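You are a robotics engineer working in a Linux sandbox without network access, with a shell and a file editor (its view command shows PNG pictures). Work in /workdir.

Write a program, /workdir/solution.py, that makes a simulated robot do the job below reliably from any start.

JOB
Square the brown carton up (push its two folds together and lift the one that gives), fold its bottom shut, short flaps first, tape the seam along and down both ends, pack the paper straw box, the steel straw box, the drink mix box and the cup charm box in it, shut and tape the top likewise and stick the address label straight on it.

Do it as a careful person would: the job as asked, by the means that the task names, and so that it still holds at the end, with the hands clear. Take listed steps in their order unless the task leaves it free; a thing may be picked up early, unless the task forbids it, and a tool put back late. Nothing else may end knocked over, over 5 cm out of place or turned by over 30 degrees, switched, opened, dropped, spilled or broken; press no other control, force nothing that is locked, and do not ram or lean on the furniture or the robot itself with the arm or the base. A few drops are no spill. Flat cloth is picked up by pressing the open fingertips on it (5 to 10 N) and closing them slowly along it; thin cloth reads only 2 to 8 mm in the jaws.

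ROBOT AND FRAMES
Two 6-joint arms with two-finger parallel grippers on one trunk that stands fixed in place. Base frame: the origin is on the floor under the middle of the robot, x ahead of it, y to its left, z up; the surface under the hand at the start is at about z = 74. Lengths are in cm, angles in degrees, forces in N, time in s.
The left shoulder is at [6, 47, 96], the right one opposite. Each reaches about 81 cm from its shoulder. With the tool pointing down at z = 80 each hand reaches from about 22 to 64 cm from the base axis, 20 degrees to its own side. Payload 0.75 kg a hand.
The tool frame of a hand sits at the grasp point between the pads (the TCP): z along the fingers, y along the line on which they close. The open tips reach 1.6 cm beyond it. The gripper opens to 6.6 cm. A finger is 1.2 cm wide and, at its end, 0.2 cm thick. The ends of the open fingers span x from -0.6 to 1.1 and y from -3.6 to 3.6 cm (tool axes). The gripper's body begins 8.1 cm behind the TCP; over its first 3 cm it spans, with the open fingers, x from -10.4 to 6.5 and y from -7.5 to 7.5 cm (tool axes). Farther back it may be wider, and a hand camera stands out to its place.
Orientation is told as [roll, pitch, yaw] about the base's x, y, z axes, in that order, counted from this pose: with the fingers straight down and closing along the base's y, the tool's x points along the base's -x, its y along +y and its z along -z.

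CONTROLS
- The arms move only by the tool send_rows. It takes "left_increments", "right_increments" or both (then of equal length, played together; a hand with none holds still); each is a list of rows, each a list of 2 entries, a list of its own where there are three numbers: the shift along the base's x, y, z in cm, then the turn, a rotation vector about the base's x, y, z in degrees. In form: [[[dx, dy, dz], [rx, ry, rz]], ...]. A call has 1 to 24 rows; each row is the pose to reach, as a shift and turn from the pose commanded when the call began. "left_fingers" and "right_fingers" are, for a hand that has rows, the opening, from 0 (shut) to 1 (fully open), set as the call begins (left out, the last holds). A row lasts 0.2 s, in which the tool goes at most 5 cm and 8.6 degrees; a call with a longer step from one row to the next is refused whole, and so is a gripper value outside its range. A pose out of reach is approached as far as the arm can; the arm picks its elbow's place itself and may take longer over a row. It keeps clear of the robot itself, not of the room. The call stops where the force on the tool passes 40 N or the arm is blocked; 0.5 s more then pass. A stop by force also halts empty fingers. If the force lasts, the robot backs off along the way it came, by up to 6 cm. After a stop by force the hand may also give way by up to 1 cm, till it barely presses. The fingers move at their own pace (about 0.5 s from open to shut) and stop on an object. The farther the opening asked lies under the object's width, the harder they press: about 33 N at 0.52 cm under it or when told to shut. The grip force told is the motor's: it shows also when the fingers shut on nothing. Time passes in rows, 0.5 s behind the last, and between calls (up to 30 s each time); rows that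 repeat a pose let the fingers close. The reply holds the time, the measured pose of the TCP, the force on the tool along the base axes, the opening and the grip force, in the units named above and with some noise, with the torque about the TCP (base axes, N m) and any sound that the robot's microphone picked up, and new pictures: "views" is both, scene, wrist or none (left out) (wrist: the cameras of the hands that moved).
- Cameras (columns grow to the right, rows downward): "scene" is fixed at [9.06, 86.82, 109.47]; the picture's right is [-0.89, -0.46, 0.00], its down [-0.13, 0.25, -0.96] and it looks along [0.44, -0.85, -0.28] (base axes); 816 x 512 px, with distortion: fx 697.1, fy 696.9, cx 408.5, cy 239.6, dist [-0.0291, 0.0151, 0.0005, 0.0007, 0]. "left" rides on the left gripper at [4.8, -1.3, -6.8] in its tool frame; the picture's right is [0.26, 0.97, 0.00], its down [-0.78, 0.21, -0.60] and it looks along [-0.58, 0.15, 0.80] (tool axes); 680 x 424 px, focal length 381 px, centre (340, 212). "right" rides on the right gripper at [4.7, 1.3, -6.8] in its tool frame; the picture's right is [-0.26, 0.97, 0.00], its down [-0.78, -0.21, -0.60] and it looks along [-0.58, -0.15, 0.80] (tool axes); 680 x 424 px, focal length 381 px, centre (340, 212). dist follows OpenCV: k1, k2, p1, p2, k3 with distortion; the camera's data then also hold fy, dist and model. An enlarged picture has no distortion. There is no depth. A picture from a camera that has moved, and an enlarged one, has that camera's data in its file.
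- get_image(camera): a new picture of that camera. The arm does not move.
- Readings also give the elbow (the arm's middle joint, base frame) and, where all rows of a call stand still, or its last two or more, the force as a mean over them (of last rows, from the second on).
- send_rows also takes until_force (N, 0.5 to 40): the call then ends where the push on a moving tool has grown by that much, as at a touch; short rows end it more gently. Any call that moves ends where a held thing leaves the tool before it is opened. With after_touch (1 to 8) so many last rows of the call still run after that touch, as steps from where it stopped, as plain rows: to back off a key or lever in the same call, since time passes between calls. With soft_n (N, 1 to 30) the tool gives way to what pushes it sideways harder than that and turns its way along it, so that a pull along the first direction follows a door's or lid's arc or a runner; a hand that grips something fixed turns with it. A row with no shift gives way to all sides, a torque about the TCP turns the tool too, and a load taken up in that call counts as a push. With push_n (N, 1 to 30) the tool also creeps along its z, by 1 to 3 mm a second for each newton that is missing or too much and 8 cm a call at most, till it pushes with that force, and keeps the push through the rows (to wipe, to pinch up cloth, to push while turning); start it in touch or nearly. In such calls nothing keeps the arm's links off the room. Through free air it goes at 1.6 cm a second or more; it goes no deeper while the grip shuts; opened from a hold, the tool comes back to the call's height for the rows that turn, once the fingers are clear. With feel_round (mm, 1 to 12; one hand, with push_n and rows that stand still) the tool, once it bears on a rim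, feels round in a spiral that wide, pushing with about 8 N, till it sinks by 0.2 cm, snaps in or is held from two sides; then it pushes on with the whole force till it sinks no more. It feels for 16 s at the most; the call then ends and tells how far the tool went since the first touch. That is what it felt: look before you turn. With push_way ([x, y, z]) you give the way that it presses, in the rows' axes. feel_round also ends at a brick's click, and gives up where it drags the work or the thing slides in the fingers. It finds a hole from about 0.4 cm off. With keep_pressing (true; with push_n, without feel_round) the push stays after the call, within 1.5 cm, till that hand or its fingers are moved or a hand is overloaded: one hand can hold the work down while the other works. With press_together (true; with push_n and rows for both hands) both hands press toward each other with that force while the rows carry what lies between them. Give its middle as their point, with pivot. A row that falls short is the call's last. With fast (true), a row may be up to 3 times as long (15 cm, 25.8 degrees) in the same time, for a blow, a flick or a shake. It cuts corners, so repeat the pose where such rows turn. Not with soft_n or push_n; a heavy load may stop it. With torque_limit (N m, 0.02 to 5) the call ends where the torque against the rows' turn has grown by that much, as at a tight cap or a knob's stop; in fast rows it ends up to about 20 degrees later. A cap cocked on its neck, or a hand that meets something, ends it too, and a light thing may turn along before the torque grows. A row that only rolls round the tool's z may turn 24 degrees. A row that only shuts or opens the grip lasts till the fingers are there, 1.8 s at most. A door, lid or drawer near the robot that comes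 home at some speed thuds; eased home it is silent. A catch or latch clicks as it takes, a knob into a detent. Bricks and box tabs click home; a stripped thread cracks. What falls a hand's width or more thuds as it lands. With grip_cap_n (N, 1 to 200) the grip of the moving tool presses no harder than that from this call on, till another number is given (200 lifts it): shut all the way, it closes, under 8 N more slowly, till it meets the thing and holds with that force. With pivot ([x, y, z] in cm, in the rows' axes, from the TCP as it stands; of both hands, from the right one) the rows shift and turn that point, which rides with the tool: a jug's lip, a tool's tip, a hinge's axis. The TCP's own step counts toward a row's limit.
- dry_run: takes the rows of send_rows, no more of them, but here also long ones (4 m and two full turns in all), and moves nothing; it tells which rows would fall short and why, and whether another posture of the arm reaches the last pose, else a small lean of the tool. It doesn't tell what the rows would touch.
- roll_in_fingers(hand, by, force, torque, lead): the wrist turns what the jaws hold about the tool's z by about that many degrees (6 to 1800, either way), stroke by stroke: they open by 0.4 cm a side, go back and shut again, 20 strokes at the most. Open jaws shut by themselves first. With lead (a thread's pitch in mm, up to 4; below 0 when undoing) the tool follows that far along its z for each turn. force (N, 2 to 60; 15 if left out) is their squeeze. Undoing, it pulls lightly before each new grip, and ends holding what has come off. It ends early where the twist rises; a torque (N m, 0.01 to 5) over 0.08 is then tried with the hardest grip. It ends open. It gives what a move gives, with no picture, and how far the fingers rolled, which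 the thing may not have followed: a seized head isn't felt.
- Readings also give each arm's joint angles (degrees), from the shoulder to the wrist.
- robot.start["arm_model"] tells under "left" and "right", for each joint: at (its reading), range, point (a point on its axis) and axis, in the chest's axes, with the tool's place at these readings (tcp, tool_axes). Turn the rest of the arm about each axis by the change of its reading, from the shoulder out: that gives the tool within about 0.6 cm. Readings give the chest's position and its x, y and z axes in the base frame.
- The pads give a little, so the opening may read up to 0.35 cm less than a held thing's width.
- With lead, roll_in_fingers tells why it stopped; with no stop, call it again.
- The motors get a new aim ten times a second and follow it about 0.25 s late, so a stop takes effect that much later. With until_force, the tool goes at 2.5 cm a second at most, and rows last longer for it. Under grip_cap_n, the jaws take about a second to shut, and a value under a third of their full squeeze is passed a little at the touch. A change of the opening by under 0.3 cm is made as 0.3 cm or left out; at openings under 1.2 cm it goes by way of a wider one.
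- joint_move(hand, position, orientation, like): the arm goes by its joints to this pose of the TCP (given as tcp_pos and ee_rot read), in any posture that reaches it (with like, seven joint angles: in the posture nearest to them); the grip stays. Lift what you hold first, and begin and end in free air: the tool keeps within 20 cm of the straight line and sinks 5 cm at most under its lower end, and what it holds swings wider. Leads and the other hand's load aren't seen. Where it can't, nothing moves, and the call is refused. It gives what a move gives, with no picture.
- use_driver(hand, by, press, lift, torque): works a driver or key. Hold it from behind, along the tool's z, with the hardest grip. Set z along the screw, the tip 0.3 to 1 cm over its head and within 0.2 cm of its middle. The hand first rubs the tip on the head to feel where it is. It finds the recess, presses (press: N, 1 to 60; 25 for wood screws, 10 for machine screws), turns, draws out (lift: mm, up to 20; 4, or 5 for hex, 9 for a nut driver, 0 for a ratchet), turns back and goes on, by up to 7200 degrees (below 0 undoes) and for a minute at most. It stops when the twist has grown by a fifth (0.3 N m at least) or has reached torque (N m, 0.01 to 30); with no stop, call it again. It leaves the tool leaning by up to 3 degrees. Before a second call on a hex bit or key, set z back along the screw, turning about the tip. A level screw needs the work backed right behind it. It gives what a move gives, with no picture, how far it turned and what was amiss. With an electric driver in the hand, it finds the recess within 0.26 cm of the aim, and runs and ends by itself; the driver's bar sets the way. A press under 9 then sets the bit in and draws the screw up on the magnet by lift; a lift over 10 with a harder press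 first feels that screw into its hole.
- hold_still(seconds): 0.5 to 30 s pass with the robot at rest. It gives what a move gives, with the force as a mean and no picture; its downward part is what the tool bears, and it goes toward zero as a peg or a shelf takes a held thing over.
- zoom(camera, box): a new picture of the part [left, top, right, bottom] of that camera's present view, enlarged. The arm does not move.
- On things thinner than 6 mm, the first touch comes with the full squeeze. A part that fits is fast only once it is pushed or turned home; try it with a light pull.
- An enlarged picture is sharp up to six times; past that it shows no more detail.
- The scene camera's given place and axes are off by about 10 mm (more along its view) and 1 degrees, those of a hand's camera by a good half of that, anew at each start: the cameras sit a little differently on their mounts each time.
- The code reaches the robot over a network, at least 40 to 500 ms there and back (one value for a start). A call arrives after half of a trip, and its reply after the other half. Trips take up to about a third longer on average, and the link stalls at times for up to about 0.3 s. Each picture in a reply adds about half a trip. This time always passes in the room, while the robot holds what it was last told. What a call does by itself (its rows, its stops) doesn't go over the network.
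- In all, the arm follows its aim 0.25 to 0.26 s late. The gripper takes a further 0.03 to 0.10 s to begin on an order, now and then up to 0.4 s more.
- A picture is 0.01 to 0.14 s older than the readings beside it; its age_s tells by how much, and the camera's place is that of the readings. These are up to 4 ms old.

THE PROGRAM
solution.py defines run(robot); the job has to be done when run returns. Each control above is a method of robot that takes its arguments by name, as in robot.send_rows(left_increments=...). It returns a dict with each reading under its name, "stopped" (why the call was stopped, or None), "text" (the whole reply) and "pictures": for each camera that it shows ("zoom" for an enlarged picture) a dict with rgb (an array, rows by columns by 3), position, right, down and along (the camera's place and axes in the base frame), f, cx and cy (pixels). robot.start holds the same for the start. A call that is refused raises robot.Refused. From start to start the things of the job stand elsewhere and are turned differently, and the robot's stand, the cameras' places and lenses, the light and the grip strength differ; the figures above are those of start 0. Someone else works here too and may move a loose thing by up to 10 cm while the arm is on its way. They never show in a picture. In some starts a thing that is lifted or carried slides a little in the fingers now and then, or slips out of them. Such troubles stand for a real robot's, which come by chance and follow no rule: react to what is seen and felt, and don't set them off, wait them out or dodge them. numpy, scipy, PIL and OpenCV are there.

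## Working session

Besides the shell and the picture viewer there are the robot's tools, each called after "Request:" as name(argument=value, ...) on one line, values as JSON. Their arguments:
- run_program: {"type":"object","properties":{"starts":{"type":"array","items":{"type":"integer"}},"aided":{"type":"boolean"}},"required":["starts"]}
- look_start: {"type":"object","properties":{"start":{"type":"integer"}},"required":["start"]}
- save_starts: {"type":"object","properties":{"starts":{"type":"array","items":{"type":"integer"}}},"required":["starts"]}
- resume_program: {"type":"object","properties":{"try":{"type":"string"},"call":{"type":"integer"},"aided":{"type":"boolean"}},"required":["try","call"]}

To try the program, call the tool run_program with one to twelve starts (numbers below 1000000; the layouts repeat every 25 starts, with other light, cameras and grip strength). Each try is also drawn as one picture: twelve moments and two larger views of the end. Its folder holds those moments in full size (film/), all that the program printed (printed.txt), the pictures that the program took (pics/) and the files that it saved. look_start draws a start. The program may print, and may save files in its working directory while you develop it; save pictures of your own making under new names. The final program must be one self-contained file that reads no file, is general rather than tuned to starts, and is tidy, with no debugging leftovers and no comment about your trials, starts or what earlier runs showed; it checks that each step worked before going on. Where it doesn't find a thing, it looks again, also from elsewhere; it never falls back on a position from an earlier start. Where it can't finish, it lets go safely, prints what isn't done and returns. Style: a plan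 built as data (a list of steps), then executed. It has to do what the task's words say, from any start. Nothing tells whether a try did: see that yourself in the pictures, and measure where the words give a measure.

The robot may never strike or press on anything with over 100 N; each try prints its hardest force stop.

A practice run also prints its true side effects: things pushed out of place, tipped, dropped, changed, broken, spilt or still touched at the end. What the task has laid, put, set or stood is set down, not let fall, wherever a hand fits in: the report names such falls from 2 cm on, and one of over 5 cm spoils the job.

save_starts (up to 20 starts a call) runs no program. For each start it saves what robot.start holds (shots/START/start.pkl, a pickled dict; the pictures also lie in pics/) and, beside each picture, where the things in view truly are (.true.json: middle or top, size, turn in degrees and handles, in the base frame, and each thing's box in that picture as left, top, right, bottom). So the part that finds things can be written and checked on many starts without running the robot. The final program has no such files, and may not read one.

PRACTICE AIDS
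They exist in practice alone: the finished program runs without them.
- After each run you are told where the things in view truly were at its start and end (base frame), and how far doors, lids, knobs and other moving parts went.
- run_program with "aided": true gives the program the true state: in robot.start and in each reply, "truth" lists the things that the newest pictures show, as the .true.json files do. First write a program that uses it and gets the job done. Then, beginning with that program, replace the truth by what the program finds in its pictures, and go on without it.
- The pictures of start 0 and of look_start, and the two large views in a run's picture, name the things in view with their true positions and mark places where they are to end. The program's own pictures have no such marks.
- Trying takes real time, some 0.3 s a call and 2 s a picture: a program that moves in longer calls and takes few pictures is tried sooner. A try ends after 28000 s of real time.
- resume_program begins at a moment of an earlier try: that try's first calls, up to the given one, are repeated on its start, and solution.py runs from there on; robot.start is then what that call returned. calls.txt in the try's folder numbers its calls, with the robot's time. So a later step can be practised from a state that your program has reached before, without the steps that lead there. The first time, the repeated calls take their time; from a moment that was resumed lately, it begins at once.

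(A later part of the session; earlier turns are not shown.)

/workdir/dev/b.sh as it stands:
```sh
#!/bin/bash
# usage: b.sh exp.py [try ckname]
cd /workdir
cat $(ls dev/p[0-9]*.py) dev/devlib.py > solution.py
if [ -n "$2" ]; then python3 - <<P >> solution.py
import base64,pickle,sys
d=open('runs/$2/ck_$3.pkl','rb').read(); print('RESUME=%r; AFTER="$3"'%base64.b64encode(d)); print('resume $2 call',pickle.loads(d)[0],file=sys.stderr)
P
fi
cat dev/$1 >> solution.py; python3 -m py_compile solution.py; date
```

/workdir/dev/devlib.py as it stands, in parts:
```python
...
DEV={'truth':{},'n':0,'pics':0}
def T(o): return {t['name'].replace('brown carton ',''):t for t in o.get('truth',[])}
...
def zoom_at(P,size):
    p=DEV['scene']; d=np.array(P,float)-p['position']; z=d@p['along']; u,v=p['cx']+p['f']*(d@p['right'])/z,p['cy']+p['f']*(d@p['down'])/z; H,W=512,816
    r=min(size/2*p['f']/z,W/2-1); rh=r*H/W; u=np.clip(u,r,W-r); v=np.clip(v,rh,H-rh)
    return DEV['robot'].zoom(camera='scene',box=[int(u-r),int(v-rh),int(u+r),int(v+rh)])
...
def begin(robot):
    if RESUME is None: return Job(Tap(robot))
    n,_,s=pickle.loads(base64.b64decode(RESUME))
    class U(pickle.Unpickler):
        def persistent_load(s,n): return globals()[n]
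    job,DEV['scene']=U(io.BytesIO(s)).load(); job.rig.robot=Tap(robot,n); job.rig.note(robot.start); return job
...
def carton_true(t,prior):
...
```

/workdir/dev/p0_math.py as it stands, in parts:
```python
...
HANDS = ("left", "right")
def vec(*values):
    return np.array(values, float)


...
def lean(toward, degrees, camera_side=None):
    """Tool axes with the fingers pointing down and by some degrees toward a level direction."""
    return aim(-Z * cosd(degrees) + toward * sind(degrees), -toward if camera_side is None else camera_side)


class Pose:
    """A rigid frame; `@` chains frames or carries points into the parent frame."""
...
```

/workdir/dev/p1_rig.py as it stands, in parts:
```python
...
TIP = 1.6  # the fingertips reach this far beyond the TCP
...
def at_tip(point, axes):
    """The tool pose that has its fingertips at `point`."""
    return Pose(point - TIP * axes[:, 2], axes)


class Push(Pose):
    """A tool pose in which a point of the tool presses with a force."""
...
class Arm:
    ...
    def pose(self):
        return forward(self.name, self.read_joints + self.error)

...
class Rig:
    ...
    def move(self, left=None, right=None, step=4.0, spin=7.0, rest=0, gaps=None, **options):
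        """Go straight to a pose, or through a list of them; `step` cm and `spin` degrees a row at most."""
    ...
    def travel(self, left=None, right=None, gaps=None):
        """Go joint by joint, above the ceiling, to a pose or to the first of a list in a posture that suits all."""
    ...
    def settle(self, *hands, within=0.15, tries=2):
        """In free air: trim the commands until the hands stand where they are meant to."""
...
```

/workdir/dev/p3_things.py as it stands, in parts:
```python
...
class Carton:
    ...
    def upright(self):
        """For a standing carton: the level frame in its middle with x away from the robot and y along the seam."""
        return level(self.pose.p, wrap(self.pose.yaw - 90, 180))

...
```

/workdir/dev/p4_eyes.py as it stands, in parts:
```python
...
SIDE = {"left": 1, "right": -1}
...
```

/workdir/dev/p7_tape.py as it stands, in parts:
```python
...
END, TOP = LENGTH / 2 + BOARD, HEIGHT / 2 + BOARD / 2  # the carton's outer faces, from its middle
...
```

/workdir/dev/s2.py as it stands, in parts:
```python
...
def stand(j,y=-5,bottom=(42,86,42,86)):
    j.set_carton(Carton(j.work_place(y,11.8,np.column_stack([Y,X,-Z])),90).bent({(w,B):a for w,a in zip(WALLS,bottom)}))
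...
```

Request:
resume_program(try="087_start6", call=386, aided=true)

```text
start 6: the program ran to its end; ended at 833 s after 95 calls; force stops 0; side effects: none; picture: runs/089_start6/film.png
truly, at the start (base frame, cm): brown carton middle [46.4, 9.2, 74.2], turned -80.0 degrees; paper straw box middle [45.8, 50.0, 76.0], turned -7.0 degrees; brown carton inside top [42.3, 8.4, 81.3], turned -80.0 degrees; steel straw box middle [44.9, 42.8, 75.6], turned -7.0 degrees; drink mix box middle [49.2, 34.8, 76.2], turned -7.0 degrees; cup charm box middle [38.9, 36.1, 75.9], turned -7.0 degrees; address label middle [54.4, -22.0, 81.5], turned -90.0 degrees; red tape gun middle [44.9, -39.5, 76.9], turned 5.0 degrees; white goods tray middle [44.9, 42.7, 74.6], turned -97.0 degrees; brown carton left bottom flap middle [37.9, 11.2, 74.8], turned to 0.0 degrees (shut 90.0, open 0.0); brown carton left wall middle [45.8, 12.6, 74.8], turned to 2.0 degrees (shut 90.0, open 0.0); brown carton front bottom flap middle [38.2, 7.7, 74.2], turned to 0.0 degrees (shut 90.0, open 0.0); brown carton left top flap middle [53.7, 14.0, 74.8], turned to 0.0 degrees (shut 90.0, open 0.0); brown carton front top flap middle [54.7, 10.6, 74.2], turned to 0.0 degrees (shut 90.0, open 0.0)
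truly, at the end (base frame, cm): brown carton middle [29.5, -20.0, 85.9], turned -95.0 degrees; paper straw box middle [45.8, 50.0, 76.0], turned -7.0 degrees; brown carton inside top [36.6, -20.6, 90.1], turned -95.0 degrees; steel straw box middle [44.9, 42.8, 75.6], turned -7.0 degrees; drink mix box middle [49.2, 34.8, 76.2], turned -7.0 degrees; cup charm box middle [38.9, 36.1, 75.9], turned -7.0 degrees; address label middle [54.4, -22.0, 81.5], turned -90.0 degrees; brown carton left wall middle [37.5, -9.9, 85.9], turned to 90.1 degrees (shut 90.0, open 0.0); brown carton right wall middle [35.8, -31.2, 85.9], turned to 90.1 degrees (shut 90.0, open 0.0); brown carton left bottom flap middle [37.2, -13.5, 90.3], turned to 89.8 degrees (shut 90.0, open 0.0); brown carton right bottom flap middle [36.0, -27.6, 90.3], turned to 89.8 degrees (shut 90.0, open 0.0); brown carton left top flap middle [37.5, -9.9, 77.9], turned to 0.0 degrees (shut 90.0, open 0.0); brown carton right top flap middle [35.8, -31.2, 77.9], turned to 0.0 degrees (shut 90.0, open 0.0); brown carton back bottom flap middle [40.2, -20.8, 90.7], turned to 90.1 degrees (shut 90.0, open 0.0); brown carton front bottom flap middle [33.0, -20.3, 90.7], turned to 90.1 degrees (shut 90.0, open 0.0); brown carton back wall middle [43.8, -21.1, 85.9], turned to 89.9 degrees (shut 90.0, open 0.0)
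truly, parts that move: brown carton left bottom flap turns from 90 (shut) to 0 (open) degrees: 0 at the start, 0 to 90 on the way, 89.8 at the end; brown carton left wall turns from 90 (shut) to 0 (open) degrees: 2 at the start, 2 to 90.2 on the way, 90.1 at the end; brown carton front bottom flap turns from 90 (shut) to 0 (open) degrees: 0 at the start, 0 to 90.3 on the way, 90.1 at the end; brown carton left top flap turns from 90 (shut) to 0 (open) degrees: 0 at the start, 0 to 0 on the way, 0 at the end; brown carton front top flap turns from 90 (shut) to 0 (open) degrees: 0 at the start, 0 to 0 on the way, 0 at the end; brown carton right bottom flap turns from 90 (shut) to 0 (open) degrees: 90 at the start, 89.8 to 90 on the way, 89.8 at the end; brown carton right wall turns from 90 (shut) to 0 (open) degrees: 90.2 at the start, 90.1 to 90.2 on the way, 90.1 at the end; brown carton back bottom flap turns from 90 (shut) to 0 (open) degrees: 90.3 at the start, 90.1 to 90.3 on the way, 90.1 at the end
32 11 6.6 0.4 lift -0.0 0.2 0.4 [array([ 0.5,  0.4, -0.3]), array([ 0.2, -0.5,  0.3])]
32 22 6.6 2 lift 0.1 0.5 0.6 [array([ 0.8,  0.5, -0.2]), array([ 0.2, -0.5,  0.6])]
32 11 0 2 lift -0.0 0.1 0.2 [array([0.7, 0.1, 0.1]), array([-0. , -0.2,  0.4])]
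32 11 3 2 lift -0.0 0.4 0.5 [array([ 0.6,  0.4, -0.2]), array([ 0.1, -0.5,  0.4])]
20 11 6.6 2 lift -0.0 -0.0 -0.0 [array([ 0.3, -0. ,  0.4]), array([ 0. , -0. ,  0.4])]
50 11 6.6 2 lift -0.0 -0.0 0.1 [array([ 1.6,  0.7, -0.1]), array([ 0. , -0.5,  0.1])]
50 11 0 2 lift -0.0 -0.0 -0.0 [array([0.6, 0. , 0.4]), array([0. , 0.2, 0.7])]
```

```bash
cd /workdir; cat > dev/e37.py <<'E'
def run(robot):
    j=begin(robot); DEV['quiet']=.55; rig=j.rig; c=j.carton
    def clamp(at,tilt,room=0,force=0,cam=1,mode=''):
        o={}
        for h,s in SIDE.items():
            R=lean(-s*Y, 90-tilt, cam*Z); P=at_tip(s*(END+room)*Y+(1.5*Z if tilt<5 else 0),R)
            if mode=='pad':   # lower finger's pad edge on the wall, the other finger over the top
                R=lean(-s*Y,90-tilt,-X); low=min((1,-1),key=lambda k:(R@vec(0,k,0))[2]); P=Pose(vec(0,s*(END+room),2)-R@vec(0.5,low*3.3,TIP),R)
            if mode=='back':  # closed fingers, closing direction upright
                P=at_tip(s*(END+room)*Y,lean(-s*Y,90-tilt,-X))
            o[h]=Push(at@P,-s*force*at.r[:,1])
        return o
    at=c.upright(); last=None
    for tilt,force,gap,cam,mode in[(3,14,6.6,1,''),(32,14,6.6,1,'builtin'),(45,14,6.6,1,'pad'),(30,14,0,1,'back'),(0,14,0,1,'back'),(-10,14,6.6,-1,''),(25,14,6.6,-1,'')]:
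      try:
        C=lambda at,room=0,force=0:clamp(at,tilt,room,force,cam,mode)
        rig.travel(**C(at+8*Z,6),gaps=dict(left=gap,right=gap))
        rig.move(**C(at,2.5),rest=2); rig.settle(*HANDS); rig.move(**C(at,0.3),step=1)
        kw=dict(press_together=True,push_n=14) if mode=='builtin' else {}; F=0 if kw else force
        rig.move(**C(at,0,F),rest=8,**kw); out=[]
        for dz in(1.5,3):
            rig.move(**C(at+dz*Z,0,F),step=1,rest=1,**kw); k=carton_true(T(zoom_at(at.p,55)),c); out.append(round(k.pose.p[2]-85.9,1))
        rig.robot.hold_still(seconds=3); k=carton_true(T(zoom_at(at.p,55)),c); out.append(round(k.pose.p[2]-85.9,1))
        print(tilt,force,gap,cam,mode,'lift',*out,[(rig.arms[h].pose@(TIP*Z)-rig.arms[h].goal@(TIP*Z)).round(1) for h in HANDS])
        if kw: [rig.arms[h].stand() for h in HANDS]
        rig.move(**C(at+(3-out[-1])*Z,0,F),step=1,rest=1); rig.move(**C(at+(3-out[-1])*Z,2.5),step=1,rest=1); rig.move(**C(at+8*Z,6))
        c=carton_true(T(zoom_at(at.p,55)),c); at=c.upright()+.4*X
      except Trouble as e: print(mode,e)
E
dev/b.sh e37.py 087_start6 check_tape
```

```text
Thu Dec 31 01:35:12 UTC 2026resume 087_start6 call 386
```

Request:
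resume_program(try="087_start6", call=386, aided=true)

```text
start 6: the program ran to its end; ended at 869 s after 105 calls; force stops 1, the hardest at 40 N; side effects: none; picture: runs/090_start6/film.png
truly, at the start (base frame, cm): brown carton middle [46.4, 9.2, 74.2], turned -80.0 degrees; paper straw box middle [45.8, 50.0, 76.0], turned -7.0 degrees; brown carton inside top [42.3, 8.4, 81.3], turned -80.0 degrees; steel straw box middle [44.9, 42.8, 75.6], turned -7.0 degrees; drink mix box middle [49.2, 34.8, 76.2], turned -7.0 degrees; cup charm box middle [38.9, 36.1, 75.9], turned -7.0 degrees; address label middle [54.4, -22.0, 81.5], turned -90.0 degrees; red tape gun middle [44.9, -39.5, 76.9], turned 5.0 degrees; white goods tray middle [44.9, 42.7, 74.6], turned -97.0 degrees; brown carton left bottom flap middle [37.9, 11.2, 74.8], turned to 0.0 degrees (shut 90.0, open 0.0); brown carton left wall middle [45.8, 12.6, 74.8], turned to 2.0 degrees (shut 90.0, open 0.0); brown carton front bottom flap middle [38.2, 7.7, 74.2], turned to 0.0 degrees (shut 90.0, open 0.0); brown carton left top flap middle [53.7, 14.0, 74.8], turned to 0.0 degrees (shut 90.0, open 0.0); brown carton front top flap middle [54.7, 10.6, 74.2], turned to 0.0 degrees (shut 90.0, open 0.0)
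truly, at the end (base frame, cm): brown carton middle [31.4, -16.4, 84.9], turned -145.0 degrees; paper straw box middle [45.8, 50.0, 76.0], turned -7.0 degrees; brown carton inside top [34.8, -8.9, 84.9], turned -145.0 degrees; steel straw box middle [44.9, 42.8, 75.6], turned -7.0 degrees; drink mix box middle [49.2, 34.8, 76.2], turned -7.0 degrees; cup charm box middle [38.9, 36.1, 75.9], turned -7.0 degrees; address label middle [54.4, -22.0, 81.5], turned -90.0 degrees; brown carton right bottom flap middle [34.6, -8.7, 92.0], turned to 89.9 degrees (shut 90.0, open 0.0); brown carton right wall middle [37.2, -12.3, 95.5], turned to 90.2 degrees (shut 90.0, open 0.0); brown carton back wall middle [43.1, -8.1, 84.9], turned to 89.8 degrees (shut 90.0, open 0.0); brown carton back bottom flap middle [37.4, -6.3, 84.8], turned to 90.1 degrees (shut 90.0, open 0.0); brown carton right top flap middle [41.8, -18.8, 95.5], turned to 0.2 degrees (shut 90.0, open 0.0); brown carton back top flap middle [47.9, -15.0, 84.9], turned to 1.4 degrees (shut 90.0, open 0.0); brown carton front bottom flap middle [31.5, -10.5, 84.9], turned to 90.2 degrees (shut 90.0, open 0.0); brown carton left bottom flap middle [34.7, -8.6, 77.7], turned to 89.9 degrees (shut 90.0, open 0.0); brown carton left wall middle [37.3, -12.3, 74.2], turned to 90.2 degrees (shut 90.0, open 0.0)
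truly, parts that move: brown carton left bottom flap turns from 90 (shut) to 0 (open) degrees: 0 at the start, 0 to 90 on the way, 89.9 at the end; brown carton left wall turns from 90 (shut) to 0 (open) degrees: 2 at the start, 2 to 90.2 on the way, 90.2 at the end; brown carton front bottom flap turns from 90 (shut) to 0 (open) degrees: 0 at the start, 0 to 90.3 on the way, 90.2 at the end; brown carton left top flap turns from 90 (shut) to 0 (open) degrees: 0 at the start, 0 to 2.5 on the way, 1.3 at the end; brown carton front top flap turns from 90 (shut) to 0 (open) degrees: 0 at the start, -0.6 to 1.2 on the way, -0.6 at the end; brown carton right bottom flap turns from 90 (shut) to 0 (open) degrees: 90 at the start, 89.9 to 90 on the way, 89.9 at the end; brown carton right wall turns from 90 (shut) to 0 (open) degrees: 90.2 at the start, 90.1 to 90.2 on the way, 90.2 at the end; brown carton back bottom flap turns from 90 (shut) to 0 (open) degrees: 90.3 at the start, 90.1 to 90.3 on the way, 90.1 at the end
d: stopped in row 3 (left hand): the force on the tool passed its limit at 40 N (the readings are from after the stop); the commanded pose is now the measured one
0 14 0 1 back lift -1.0 -1.0 -1.0 [array([-0.2, -0.5,  0.3]), array([-0.3,  0.3,  0. ])]
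   >> #456 right hand out of reach, approached as far as the arm can: row 14 (row 14: the arm would meet the robot's body; short by 1.0 cm and 4.0 degrees)
   >> #457 right hand out of reach, approached as far as the arm can: row 1 (row 1: joint 5 at its end (1 is at the shoulder); short by 1.5 cm and 7.0 degrees)
   >> #458 right hand out of reach, approached as far as the arm can: row 1 (row 1: the arm would meet the robot's body; short by 0.5 cm and 1.0 degrees)
   >> #459 right hand out of reach, approached as far as the arm can: row 2 (row 2: the arm would meet the robot's body; short by 0.6 cm and 0.0 degrees)
   >> #460 right hand out of reach, approached as far as the arm can: row 1 (row 1: the arm would meet the robot's body; short by 2.4 cm and 5.0 degrees)
   >> #461 right hand out of reach, approached as far as the arm can: row 14 (row 14: the arm would meet the robot's body; short by 0.5 cm and 3.0 degrees)
-10 14 6.6 -1  lift -1.0 -1.0 -1.0 [array([-8.3, -2.6, 12.5]), array([-5.1, -4.3,  1.5])]
   >> #475 right hand out of reach, approached as far as the arm can: row 1 (row 1: the arm would meet the robot's body; short by 1.2 cm and 4.0 degrees)
   >> #476 right hand out of reach, approached as far as the arm can: row 1 (row 1: joint 1, 5 at its end (1 is at the shoulder); short by 1.6 cm and 5.0 degrees)
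   >> #477 right hand out of reach, approached as far as the arm can: row 1 (row 1: joint 1, 5 at its end (1 is at the shoulder); short by 2.6 cm and 1.0 degrees)
   >> #478 right hand out of reach, approached as far as the arm can: row 1 (row 1: joint 1, 5 at its end (1 is at the shoulder); short by 2.7 cm and 7.0 degrees)
   >> #479 right hand out of reach, approached as far as the arm can: row 1 (row 1: joint 1, 5 at its end (1 is at the shoulder); short by 1.1 cm and 2.0 degrees)
   >> #480 right hand out of reach, approached as far as the arm can: row 1 (row 1: joint 1, 5 at its end (1 is at the shoulder); short by 3.0 cm and 7.0 degrees)
   >> #481 right hand out of reach, approached as far as the arm can: row 1 (row 1: joint 1, 5 at its end (1 is at the shoulder); short by 0.5 cm and 1.0 degrees)
25 14 6.6 -1  lift -0.9 -0.8 -0.8 [array([-3.8, -2. , 11.6]), array([-14.4, -43.5,  18.7])]
```

```bash
cd /workdir; head -c 7000 runs/090_start6/printed.txt; echo; cat dev/e37.py
```

```text
3 14 6.6 1  lift 1.5 3.1 3.1 [array([ 0.2, -0. ,  0.1]), array([-0.1, -0.1,  0.1])]
32 14 6.6 1 builtin lift 0.5 1.2 1.3 [array([ 3. ,  0.5, -2.5]), array([ 1.4, -0.6,  0.1])]
45 14 6.6 1 pad lift -0.0 -0.0 -0.0 [array([ 0.1, -2.5,  5.2]), array([-1.4,  2.6,  0.5])]
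   >> #439 stopped in row 3 (left hand): the force on the tool passed its limit at 40 N (the readings are from after the stop); the commanded pose is now the measured one
back a move was stopped: stopped in row 3 (left hand): the force on the tool passed its limit at 40 N (the readings are from after the stop); the commanded pose is now the measured one
0 14 0 1 back lift -1.0 -1.0 -1.0 [array([-0.2, -0.5,  0.3]), array([-0.3,  0.3,  0. ])]
   >> #456 right hand out of reach, approached as far as the arm can: row 14 (row 14: the arm would meet the robot's body; short by 1.0 cm and 4.0 degrees)
   >> #457 right hand out of reach, approached as far as the arm can: row 1 (row 1: joint 5 at its end (1 is at the shoulder); short by 1.5 cm and 7.0 degrees)
   >> #458 right hand out of reach, approached as far as the arm can: row 1 (row 1: the arm would meet the robot's body; short by 0.5 cm and 1.0 degrees)
   >> #459 right hand out of reach, approached as far as the arm can: row 2 (row 2: the arm would meet the robot's body; short by 0.6 cm and 0.0 degrees)
   >> #460 right hand out of reach, approached as far as the arm can: row 1 (row 1: the arm would meet the robot's body; short by 2.4 cm and 5.0 degrees)
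   >> #461 right hand out of reach, approached as far as the arm can: row 14 (row 14: the arm would meet the robot's body; short by 0.5 cm and 3.0 degrees)
-10 14 6.6 -1  lift -1.0 -1.0 -1.0 [array([-8.3, -2.6, 12.5]), array([-5.1, -4.3,  1.5])]
   >> #475 right hand out of reach, approached as far as the arm can: row 1 (row 1: the arm would meet the robot's body; short by 1.2 cm and 4.0 degrees)
   >> #476 right hand out of reach, approached as far as the arm can: row 1 (row 1: joint 1, 5 at its end (1 is at the shoulder); short by 1.6 cm and 5.0 degrees)
   >> #477 right hand out of reach, approached as far as the arm can: row 1 (row 1: joint 1, 5 at its end (1 is at the shoulder); short by 2.6 cm and 1.0 degrees)
   >> #478 right hand out of reach, approached as far as the arm can: row 1 (row 1: joint 1, 5 at its end (1 is at the shoulder); short by 2.7 cm and 7.0 degrees)
   >> #479 right hand out of reach, approached as far as the arm can: row 1 (row 1: joint 1, 5 at its end (1 is at the shoulder); short by 1.1 cm and 2.0 degrees)
   >> #480 right hand out of reach, approached as far as the arm can: row 1 (row 1: joint 1, 5 at its end (1 is at the shoulder); short by 3.0 cm and 7.0 degrees)
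   >> #481 right hand out of reach, approached as far as the arm can: row 1 (row 1: joint 1, 5 at its end (1 is at the shoulder); short by 0.5 cm and 1.0 degrees)
25 14 6.6 -1  lift -0.9 -0.8 -0.8 [array([-3.8, -2. , 11.6]), array([-14.4, -43.5,  18.7])]

def run(robot):
    j=begin(robot); DEV['quiet']=.55; rig=j.rig; c=j.carton
    def clamp(at,tilt,room=0,force=0,cam=1,mode=''):
        o={}
        for h,s in SIDE.items():
            R=lean(-s*Y, 90-tilt, cam*Z); P=at_tip(s*(END+room)*Y+(1.5*Z if tilt<5 else 0),R)
            if mode=='pad':   # lower finger's pad edge on the wall, the other finger over the top
                R=lean(-s*Y,90-tilt,-X); low=min((1,-1),key=lambda k:(R@vec(0,k,0))[2]); P=Pose(vec(0,s*(END+room),2)-R@vec(0.5,low*3.3,TIP),R)
            if mode=='back':  # closed fingers, closing direction upright
                P=at_tip(s*(END+room)*Y,lean(-s*Y,90-tilt,-X))
            o[h]=Push(at@P,-s*force*at.r[:,1])
        return o
    at=c.upright(); last=None
    for tilt,force,gap,cam,mode in[(3,14,6.6,1,''),(32,14,6.6,1,'builtin'),(45,14,6.6,1,'pad'),(30,14,0,1,'back'),(0,14,0,1,'back'),(-10,14,6.6,-1,''),(25,14,6.6,-1,'')]:
      try:
        C=lambda at,room=0,force=0:clamp(at,tilt,room,force,cam,mode)
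        rig.travel(**C(at+8*Z,6),gaps=dict(left=gap,right=gap))
        rig.move(**C(at,2.5),rest=2); rig.settle(*HANDS); rig.move(**C(at,0.3),step=1)
        kw=dict(press_together=True,push_n=14) if mode=='builtin' else {}; F=0 if kw else force
        rig.move(**C(at,0,F),rest=8,**kw); out=[]
        for dz in(1.5,3):
            rig.move(**C(at+dz*Z,0,F),step=1,rest=1,**kw); k=carton_true(T(zoom_at(at.p,55)),c); out.append(round(k.pose.p[2]-85.9,1))
        rig.robot.hold_still(seconds=3); k=carton_true(T(zoom_at(at.p,55)),c); out.append(round(k.pose.p[2]-85.9,1))
        print(tilt,force,gap,cam,mode,'lift',*out,[(rig.arms[h].pose@(TIP*Z)-rig.arms[h].goal@(TIP*Z)).round(1) for h in HANDS])
        if kw: [rig.arms[h].stand() for h in HANDS]
        rig.move(**C(at+(3-out[-1])*Z,0,F),step=1,rest=1); rig.move(**C(at+(3-out[-1])*Z,2.5),step=1,rest=1); rig.move(**C(at+8*Z,6))
        c=carton_true(T(zoom_at(at.p,55)),c); at=c.upright()+.4*X
      except Trouble as e: print(mode,e)
```

```bash
cd /workdir; wc -l dev/p[0-9]*.py dev/devlib.py; cat dev/p8_pack.py; cat dev/devlib.py
```

```text
  152 dev/p0_math.py
  250 dev/p1_rig.py
  232 dev/p2_sight.py
  136 dev/p3_things.py
  102 dev/p4_eyes.py
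  127 dev/p5_job.py
  213 dev/p6_fold.py
  222 dev/p7_tape.py
   58 dev/p8_pack.py
    1 dev/p9_tmp.py
  116 dev/devlib.py
 1609 total


# ---------------------------------------------------------------- packing and labelling

class Packing(Taping):
    """The steps with the goods and the label."""

    def turn_over(self):
        """Lift the carton between the open hands, roll it round its length and set it on its taped bottom."""
        def clamp(at, roll, tilt, room=0.0, force=0):
            rolled = at @ Pose(r=turn(Y, -roll))
            return {hand: Push(rolled @ at_tip(side * (END + room) * Y, lean(-side * Y, 90 - tilt, Z)), -side * force * at.r[:, 1])
                    for hand, side in SIDE.items()}

        def carry(legs, **pace):
            rig.move(**{hand: [clamp(*leg, force=11)[hand] for leg in legs] for hand in HANDS}, **pace)

        rig = self.rig
        goal = self.work_place(min(2, min(pose.p[1] for pose in self.goods.values()) - 19), TOP, np.eye(3))
        high = goal + 16 * Z
        rolls = [(high, roll, np.interp(roll, [0, 60, 120, 180], [20, 8, -8, -20])) for roll in range(0, 181, 15)]
        self.approach(lambda: {hand: [clamp(self.carton.upright() + 14 * Z, 0, 32, 4)[hand]] + [clamp(*leg)[hand] for leg in rolls]
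                               for hand in HANDS}, dict(left=FULL_GAP, right=FULL_GAP))
        at = self.carton.upright()
        rig.move(**clamp(at, 0, 32, 2), rest=1)
        rig.settle(*HANDS)
        rig.move(**clamp(at, 0, 32), step=1)
        carry([(at, 0, 32)], rest=2)
        carry([(at + 5 * Z, 0, 28), *rolls, (goal + 4 * Z, 180, -38)], step=2, spin=5)
        carry([(goal - 0.3 * Z, 180, -38)], step=0.8, rest=2)
        rig.move(**clamp(goal, 180, -38), rest=1)
        rig.move(**clamp(goal, 180, -38, 3), step=1.5)
        rig.move(**clamp(goal + 16 * Z, 180, -38, 4))
        self.set_carton(self.carton.moved(goal @ Pose(r=turn(Y, 180)) @ at.inv() @ self.carton.pose))
        self.find_carton()

    def splay_flaps(self):
        """Bend the long top flaps outward, both at once, so that the hand fits between them."""
        def push(hand, angle):
            side = SIDE[hand] * self.carton.upright().r[:, 1]
            return at_tip(self.carton.flap(walls[hand], "top", angle) @ vec(0, 0.6, 5), lean(-side, 29))

        def both(angles, back=0):
            return {hand: [push(hand, angle) @ Pose(-back * Z) for angle in angles] for hand in HANDS}

        rig, walls = self.rig, dict(zip(HANDS, self.carton.sides()[2:]))
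        flaps = [(wall, "top") for wall in LONG]
        first = max(self.carton.flaps[flap] for flap in flaps) + 22
        self.approach(lambda: both([0], 12), dict(left=0, right=0))
        rig.move(**both([first]), rest=1)
        rig.settle(*HANDS)
        rig.move(**both(np.linspace(first, -112, 16)), step=1.5, rest=15)
        rig.move(**both(range(-105, -20, 10)), step=2)
        rig.move(**both([-25], 10))
        self.set_carton(self.carton.bent(dict.fromkeys(flaps, -50)))
        self.find_carton(flaps)
        if max(self.carton.flaps[flap] for flap in flaps) > -42:
            raise Trouble("a long flap has sprung back")

import pickle, base64, sys, time, io, traceback
np.set_printoptions(precision=2, suppress=True, linewidth=200)
DEV={'truth':{},'n':0,'pics':0}
def T(o): return {t['name'].replace('brown carton ',''):t for t in o.get('truth',[])}
class Tap:
    def __init__(s,robot,n=0): s.r=robot; DEV['n']=n; s.start=robot.start; s.Refused=robot.Refused; DEV['truth'].update(T(robot.start)); DEV['scene']=DEV.get('scene') or {k:v for k,v in robot.start.get('pictures',{}).get('scene',{}).items() if k!='rgb'}; DEV['robot']=s
    def __getattr__(s,name):
        f=getattr(s.r,name)
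        def call(**kw):
            DEV['n']+=1; o=f(**kw); DEV['last']=o
            if o.get('truth'): DEV['truth'].update(T(o)); DEV['seen']=o
            for l in o['text'].split('\n'):
                if name in('send_rows','hold_still','joint_move') and not l.startswith(('time','left_','right_','chest','stops so')) and 'joints allow' not in l and not l.startswith('heard: rip'): print(f"   >> #{DEV['n']}",l[:200])
            return o
        return call
def zoom_at(P,size):
    p=DEV['scene']; d=np.array(P,float)-p['position']; z=d@p['along']; u,v=p['cx']+p['f']*(d@p['right'])/z,p['cy']+p['f']*(d@p['down'])/z; H,W=512,816
    r=min(size/2*p['f']/z,W/2-1); rh=r*H/W; u=np.clip(u,r,W-r); v=np.clip(v,rh,H-rh)
    return DEV['robot'].zoom(camera='scene',box=[int(u-r),int(v-rh),int(u+r),int(v+rh)])
def st(b,tag='',hands=HANDS):
    s=f"{tag} #{DEV['n']}"
    for h in hands:
        a=b.arms[h]; s+=f" | {h[0]} p={a.pose.p.round(1)} e={(a.pose.p-a.goal.p).round(1)} er={np.round(turn_vector(a.pose.r@a.goal.r.T),0)} g={a.gap} m={joint_margin(a.joints):.0f}"
    print(s)
def ck(job,name):
    r=job.rig.robot; job.rig.robot=None; f=io.BytesIO()
    class P(pickle.Pickler):
        def persistent_id(s,o):
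            if isinstance(o,type) and globals().get(o.__name__) is o and o.__module__==__name__: return o.__name__
    P(f).dump((job,DEV['scene'])); pickle.dump((DEV['n'],None,f.getvalue()),open(f'ck_{name}.pkl','wb')); job.rig.robot=r
RESUME=AFTER=None
def begin(robot):
    if RESUME is None: return Job(Tap(robot))
    n,_,s=pickle.loads(base64.b64decode(RESUME))
    class U(pickle.Unpickler):
        def persistent_load(s,n): return globals()[n]
    job,DEV['scene']=U(io.BytesIO(s)).load(); job.rig.robot=Tap(robot,n); job.rig.note(robot.start); return job
def overlay(view,camera,blocks,text=''):
    im=cv2.resize(view.rgb,None,fx=1.5,fy=1.5); im[cv2.resize(view.clear,None,fx=1.5,fy=1.5)<.5]//=2
    m=view.edge_matches(blocks,camera,3)
    if len(m[0]):
        for p,t,s in zip(camera.project(block_points(blocks,m[0],m[1])),m[4],m[5]):
            cv2.circle(im,(int(1.5*p[0]+.75),int(1.5*p[1]+.75)),2,(255,0,0) if t<.2 else (0,255,0) if s else (0,255,255),-1)
    cv2.putText(im,text,(6,28),0,.9,(255,255,0),2); return im
def gun_true(t,near,ty=None):
    c=np.array(t['centre']); h=np.array(t['handles'][0])
    def f(w):
        R=turn(w)@near.r; tl=np.degrees(np.arccos(np.clip(R[2,2],-1,1)))
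        return np.r_[(c+R@vec(-9.35,-1.83,0.05)-h)/.05,(tl-t['tilt'])/.4,wrap(atand(R[1,0],R[0,0])-t['yaw'])*np.hypot(R[0,0],R[1,0])/.5*(abs(R[2,0])<.9),w/100,(0 if ty is None else (R[:,2]@ty)/.03)]
    return Pose(c,turn(optimize.least_squares(f,np.zeros(3)+.01).x)@near.r)
def carton_true(t,prior):
    fl=dict(prior.flaps); th=prior.opening
    for w in WALLS:
        for e in ENDS:
            if f'{w} {e} flap' in t: fl[w,e]=t[f'{w} {e} flap']['now']
    for w in ('left','right','back'):
        if f'{w} wall' in t: th=t[f'{w} wall']['now'] if w!='back' else 180-t[f'{w} wall']['now']
    def mk(x): return Carton(Pose(prior.pose.p+x[:3],turn(x[3:6])@prior.pose.r),th,fl)
    def f(x):
        c=mk(x); r=[x*1e-3]
        if 'brown carton' in t: r.append(c.wall('front').p-t['brown carton']['centre'])
        for w in WALLS:
            if f'{w} wall' in t: r.append(c.wall(w).p-t[f'{w} wall']['centre'])
            for e in ENDS:
                d=t.get(f'{w} {e} flap')
                if d: F=c.flap(w,e); r+=[F.p-d['pivot'],F@vec(0,0,3.5)-d['centre']]
        return np.concatenate(r)
    s=optimize.least_squares(f,np.zeros(6)); c=mk(s.x); c.err=np.abs(s.fun).max(); return c
def cs(c):
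    return f"p={c.pose.p.round(1)} yaw={c.pose.yaw:.0f} ez={c.pose.r[2,2]:.2f} o={c.opening:.0f} "+' '.join(e[0]+'='+','.join(str(round(c.flaps[w,e])) for w in WALLS) for e in ENDS if any(abs(c.flaps[w,e])>2 for w in WALLS))
def see(prior,tag='',size=55):
    t=T(zoom_at(prior.pose.p,size))
    if t: c=carton_true(t,prior); print('  true',tag,f"#{DEV['n']}",cs(c)); return c
NAMES={'label':'address label','tape gun':'red tape gun'}
def dbg(tag,views=(),built=(),pose=None,carton=None,support=0,**kw):
    s=f"{tag} #{DEV['n']} sup={support:.2f}"
    if pose is not None:
        s+=f" p={pose.p.round(1)} yaw={pose.yaw:.1f}"; t=DEV['truth'].get(NAMES.get(tag,tag))
        if t: s+=f"  err={(pose.p-t['centre']).round(1)} {wrap(pose.yaw-t['yaw'],90):.1f}"
    if carton is not None:
        s+=' '+cs(carton)
        if DEV.get('seen') and DEV['seen'] is DEV['last']:
            c=carton_true(T(DEV['seen']),carton); s+=f" ERR={(carton.pose.p-c.pose.p).round(1)}{turn_vector(carton.pose.r@c.pose.r.T).round(0)} o{carton.opening-c.opening:.0f} "+' '.join(f'{k[0][0]}{k[1][0]}{carton.flaps[k]-v:.0f}' for k,v in c.flaps.items() if abs(carton.flaps[k]-v)>4)
    if 'doubt' in kw: n=kw.pop('numbers'); d=kw.pop('doubt'); s+=f"\n  L{n[:12].round(1)} R{n[12:24].round(1)}\n  doubt {d[[0,1,2,6,7,8,9,10]]} {d[[12,13,14,18,19,20,21,22]]}"
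    if not (DEV.get('quiet') and support>DEV['quiet'] and tag!='carton'): print(s,*[f'{k}={v}' for k,v in kw.items()])
    if views and tag!='cal': pickle.dump(([(cv2.imencode('.png',v.rgb)[1],v.camera.pose.p,v.camera.pose.r,v.white) for v in views],DEV['truth'],T(DEV.get('seen',{}))),open(f"v{DEV['n']:04d}_{tag.split()[0]}.pkl",'wb'))
    for v,b in zip(views,built):
        DEV['pics']+=1; cv2.imwrite(f"v{DEV['n']:04d}_{DEV['pics']:03d}_{tag.split()[0]}.jpg",overlay(v,*b,f"#{DEV['n']} {tag} {support:.2f}")[:,:,::-1])
def ik(h,p): q,m=best_posture(h,p if isinstance(p,list) else [p]); return q.round(),round(m)
def steps(j,*names):
    names=[n if isinstance(n,tuple) else (n,) for n in names]; keys=['_'.join(map(str,n)).replace(' ','') for n in names]
    for n in names[keys.index(AFTER)+1 if AFTER in keys else 0:]:
        print('==',*n)
        try: getattr(j,n[0])(*n[1:])
        except Trouble as e: print('TROUBLE',e); see(j.carton,'end'); return False
        ck(j,'_'.join(map(str,n)).replace(' ',''))
    return True
def trace(j,chunk=99,size=55,extra=None):
    old=getattr(Rig,'_play',Rig.play); Rig._play=old; state={'c':j.carton}
    if not chunk: Rig.play=old; return
    def play(s,paths,gaps=None,**k):
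        n=max(map(len,paths.values())); fr=sys._getframe(2); name=fr.f_code.co_name
        if name in('travel','settle','flip_wrist'): return old(s,paths,gaps,**k)
        for a in range(0,n,chunk):
            r=old(s,{h:p[a:a+chunk] for h,p in paths.items()},gaps,**k)
            if extra: extra(f'L{fr.f_lineno}')
            else: state['c']=see(state['c'],f'{name[:5]}{fr.f_lineno}',size) or state['c']
            if r: return r
    Rig.play=play
def gsee(j,tag='',size=45):
    a=j.rig.right; g=a.pose@j.hold.inv(); t=T(zoom_at(g.p,size))
    if 'red tape gun' not in t: print(tag,'gun unseen'); return
    e=gun_true(t['red tape gun'],g,a.pose.r[:,1]); h=e.inv()@a.pose; c=carton_true(t,j.carton) if any('wall' in k for k in t) else j.carton; u=c.upright().inv()
    print(f"  gun {tag} #{DEV['n']} hold={h.p.round(1)} b={atand(h.r[0,2],-h.r[2,2]):.1f} flex={-57*h.r[0,1]:.0f} roller true={(u@(e@GUN_ROLLER)).round(1)} est={(j.carton.upright().inv()@(g@GUN_ROLLER)).round(1)} steer={57*(u.r@e.r[:,2])[1]:.1f} g={a.gap} m={joint_margin(a.joints):.0f} c={(c.pose.p-j.carton.pose.p).round(1)[:2]} f={[round(c.flaps[w,e]) for e in ENDS for w in LONG]}")
    return h
```

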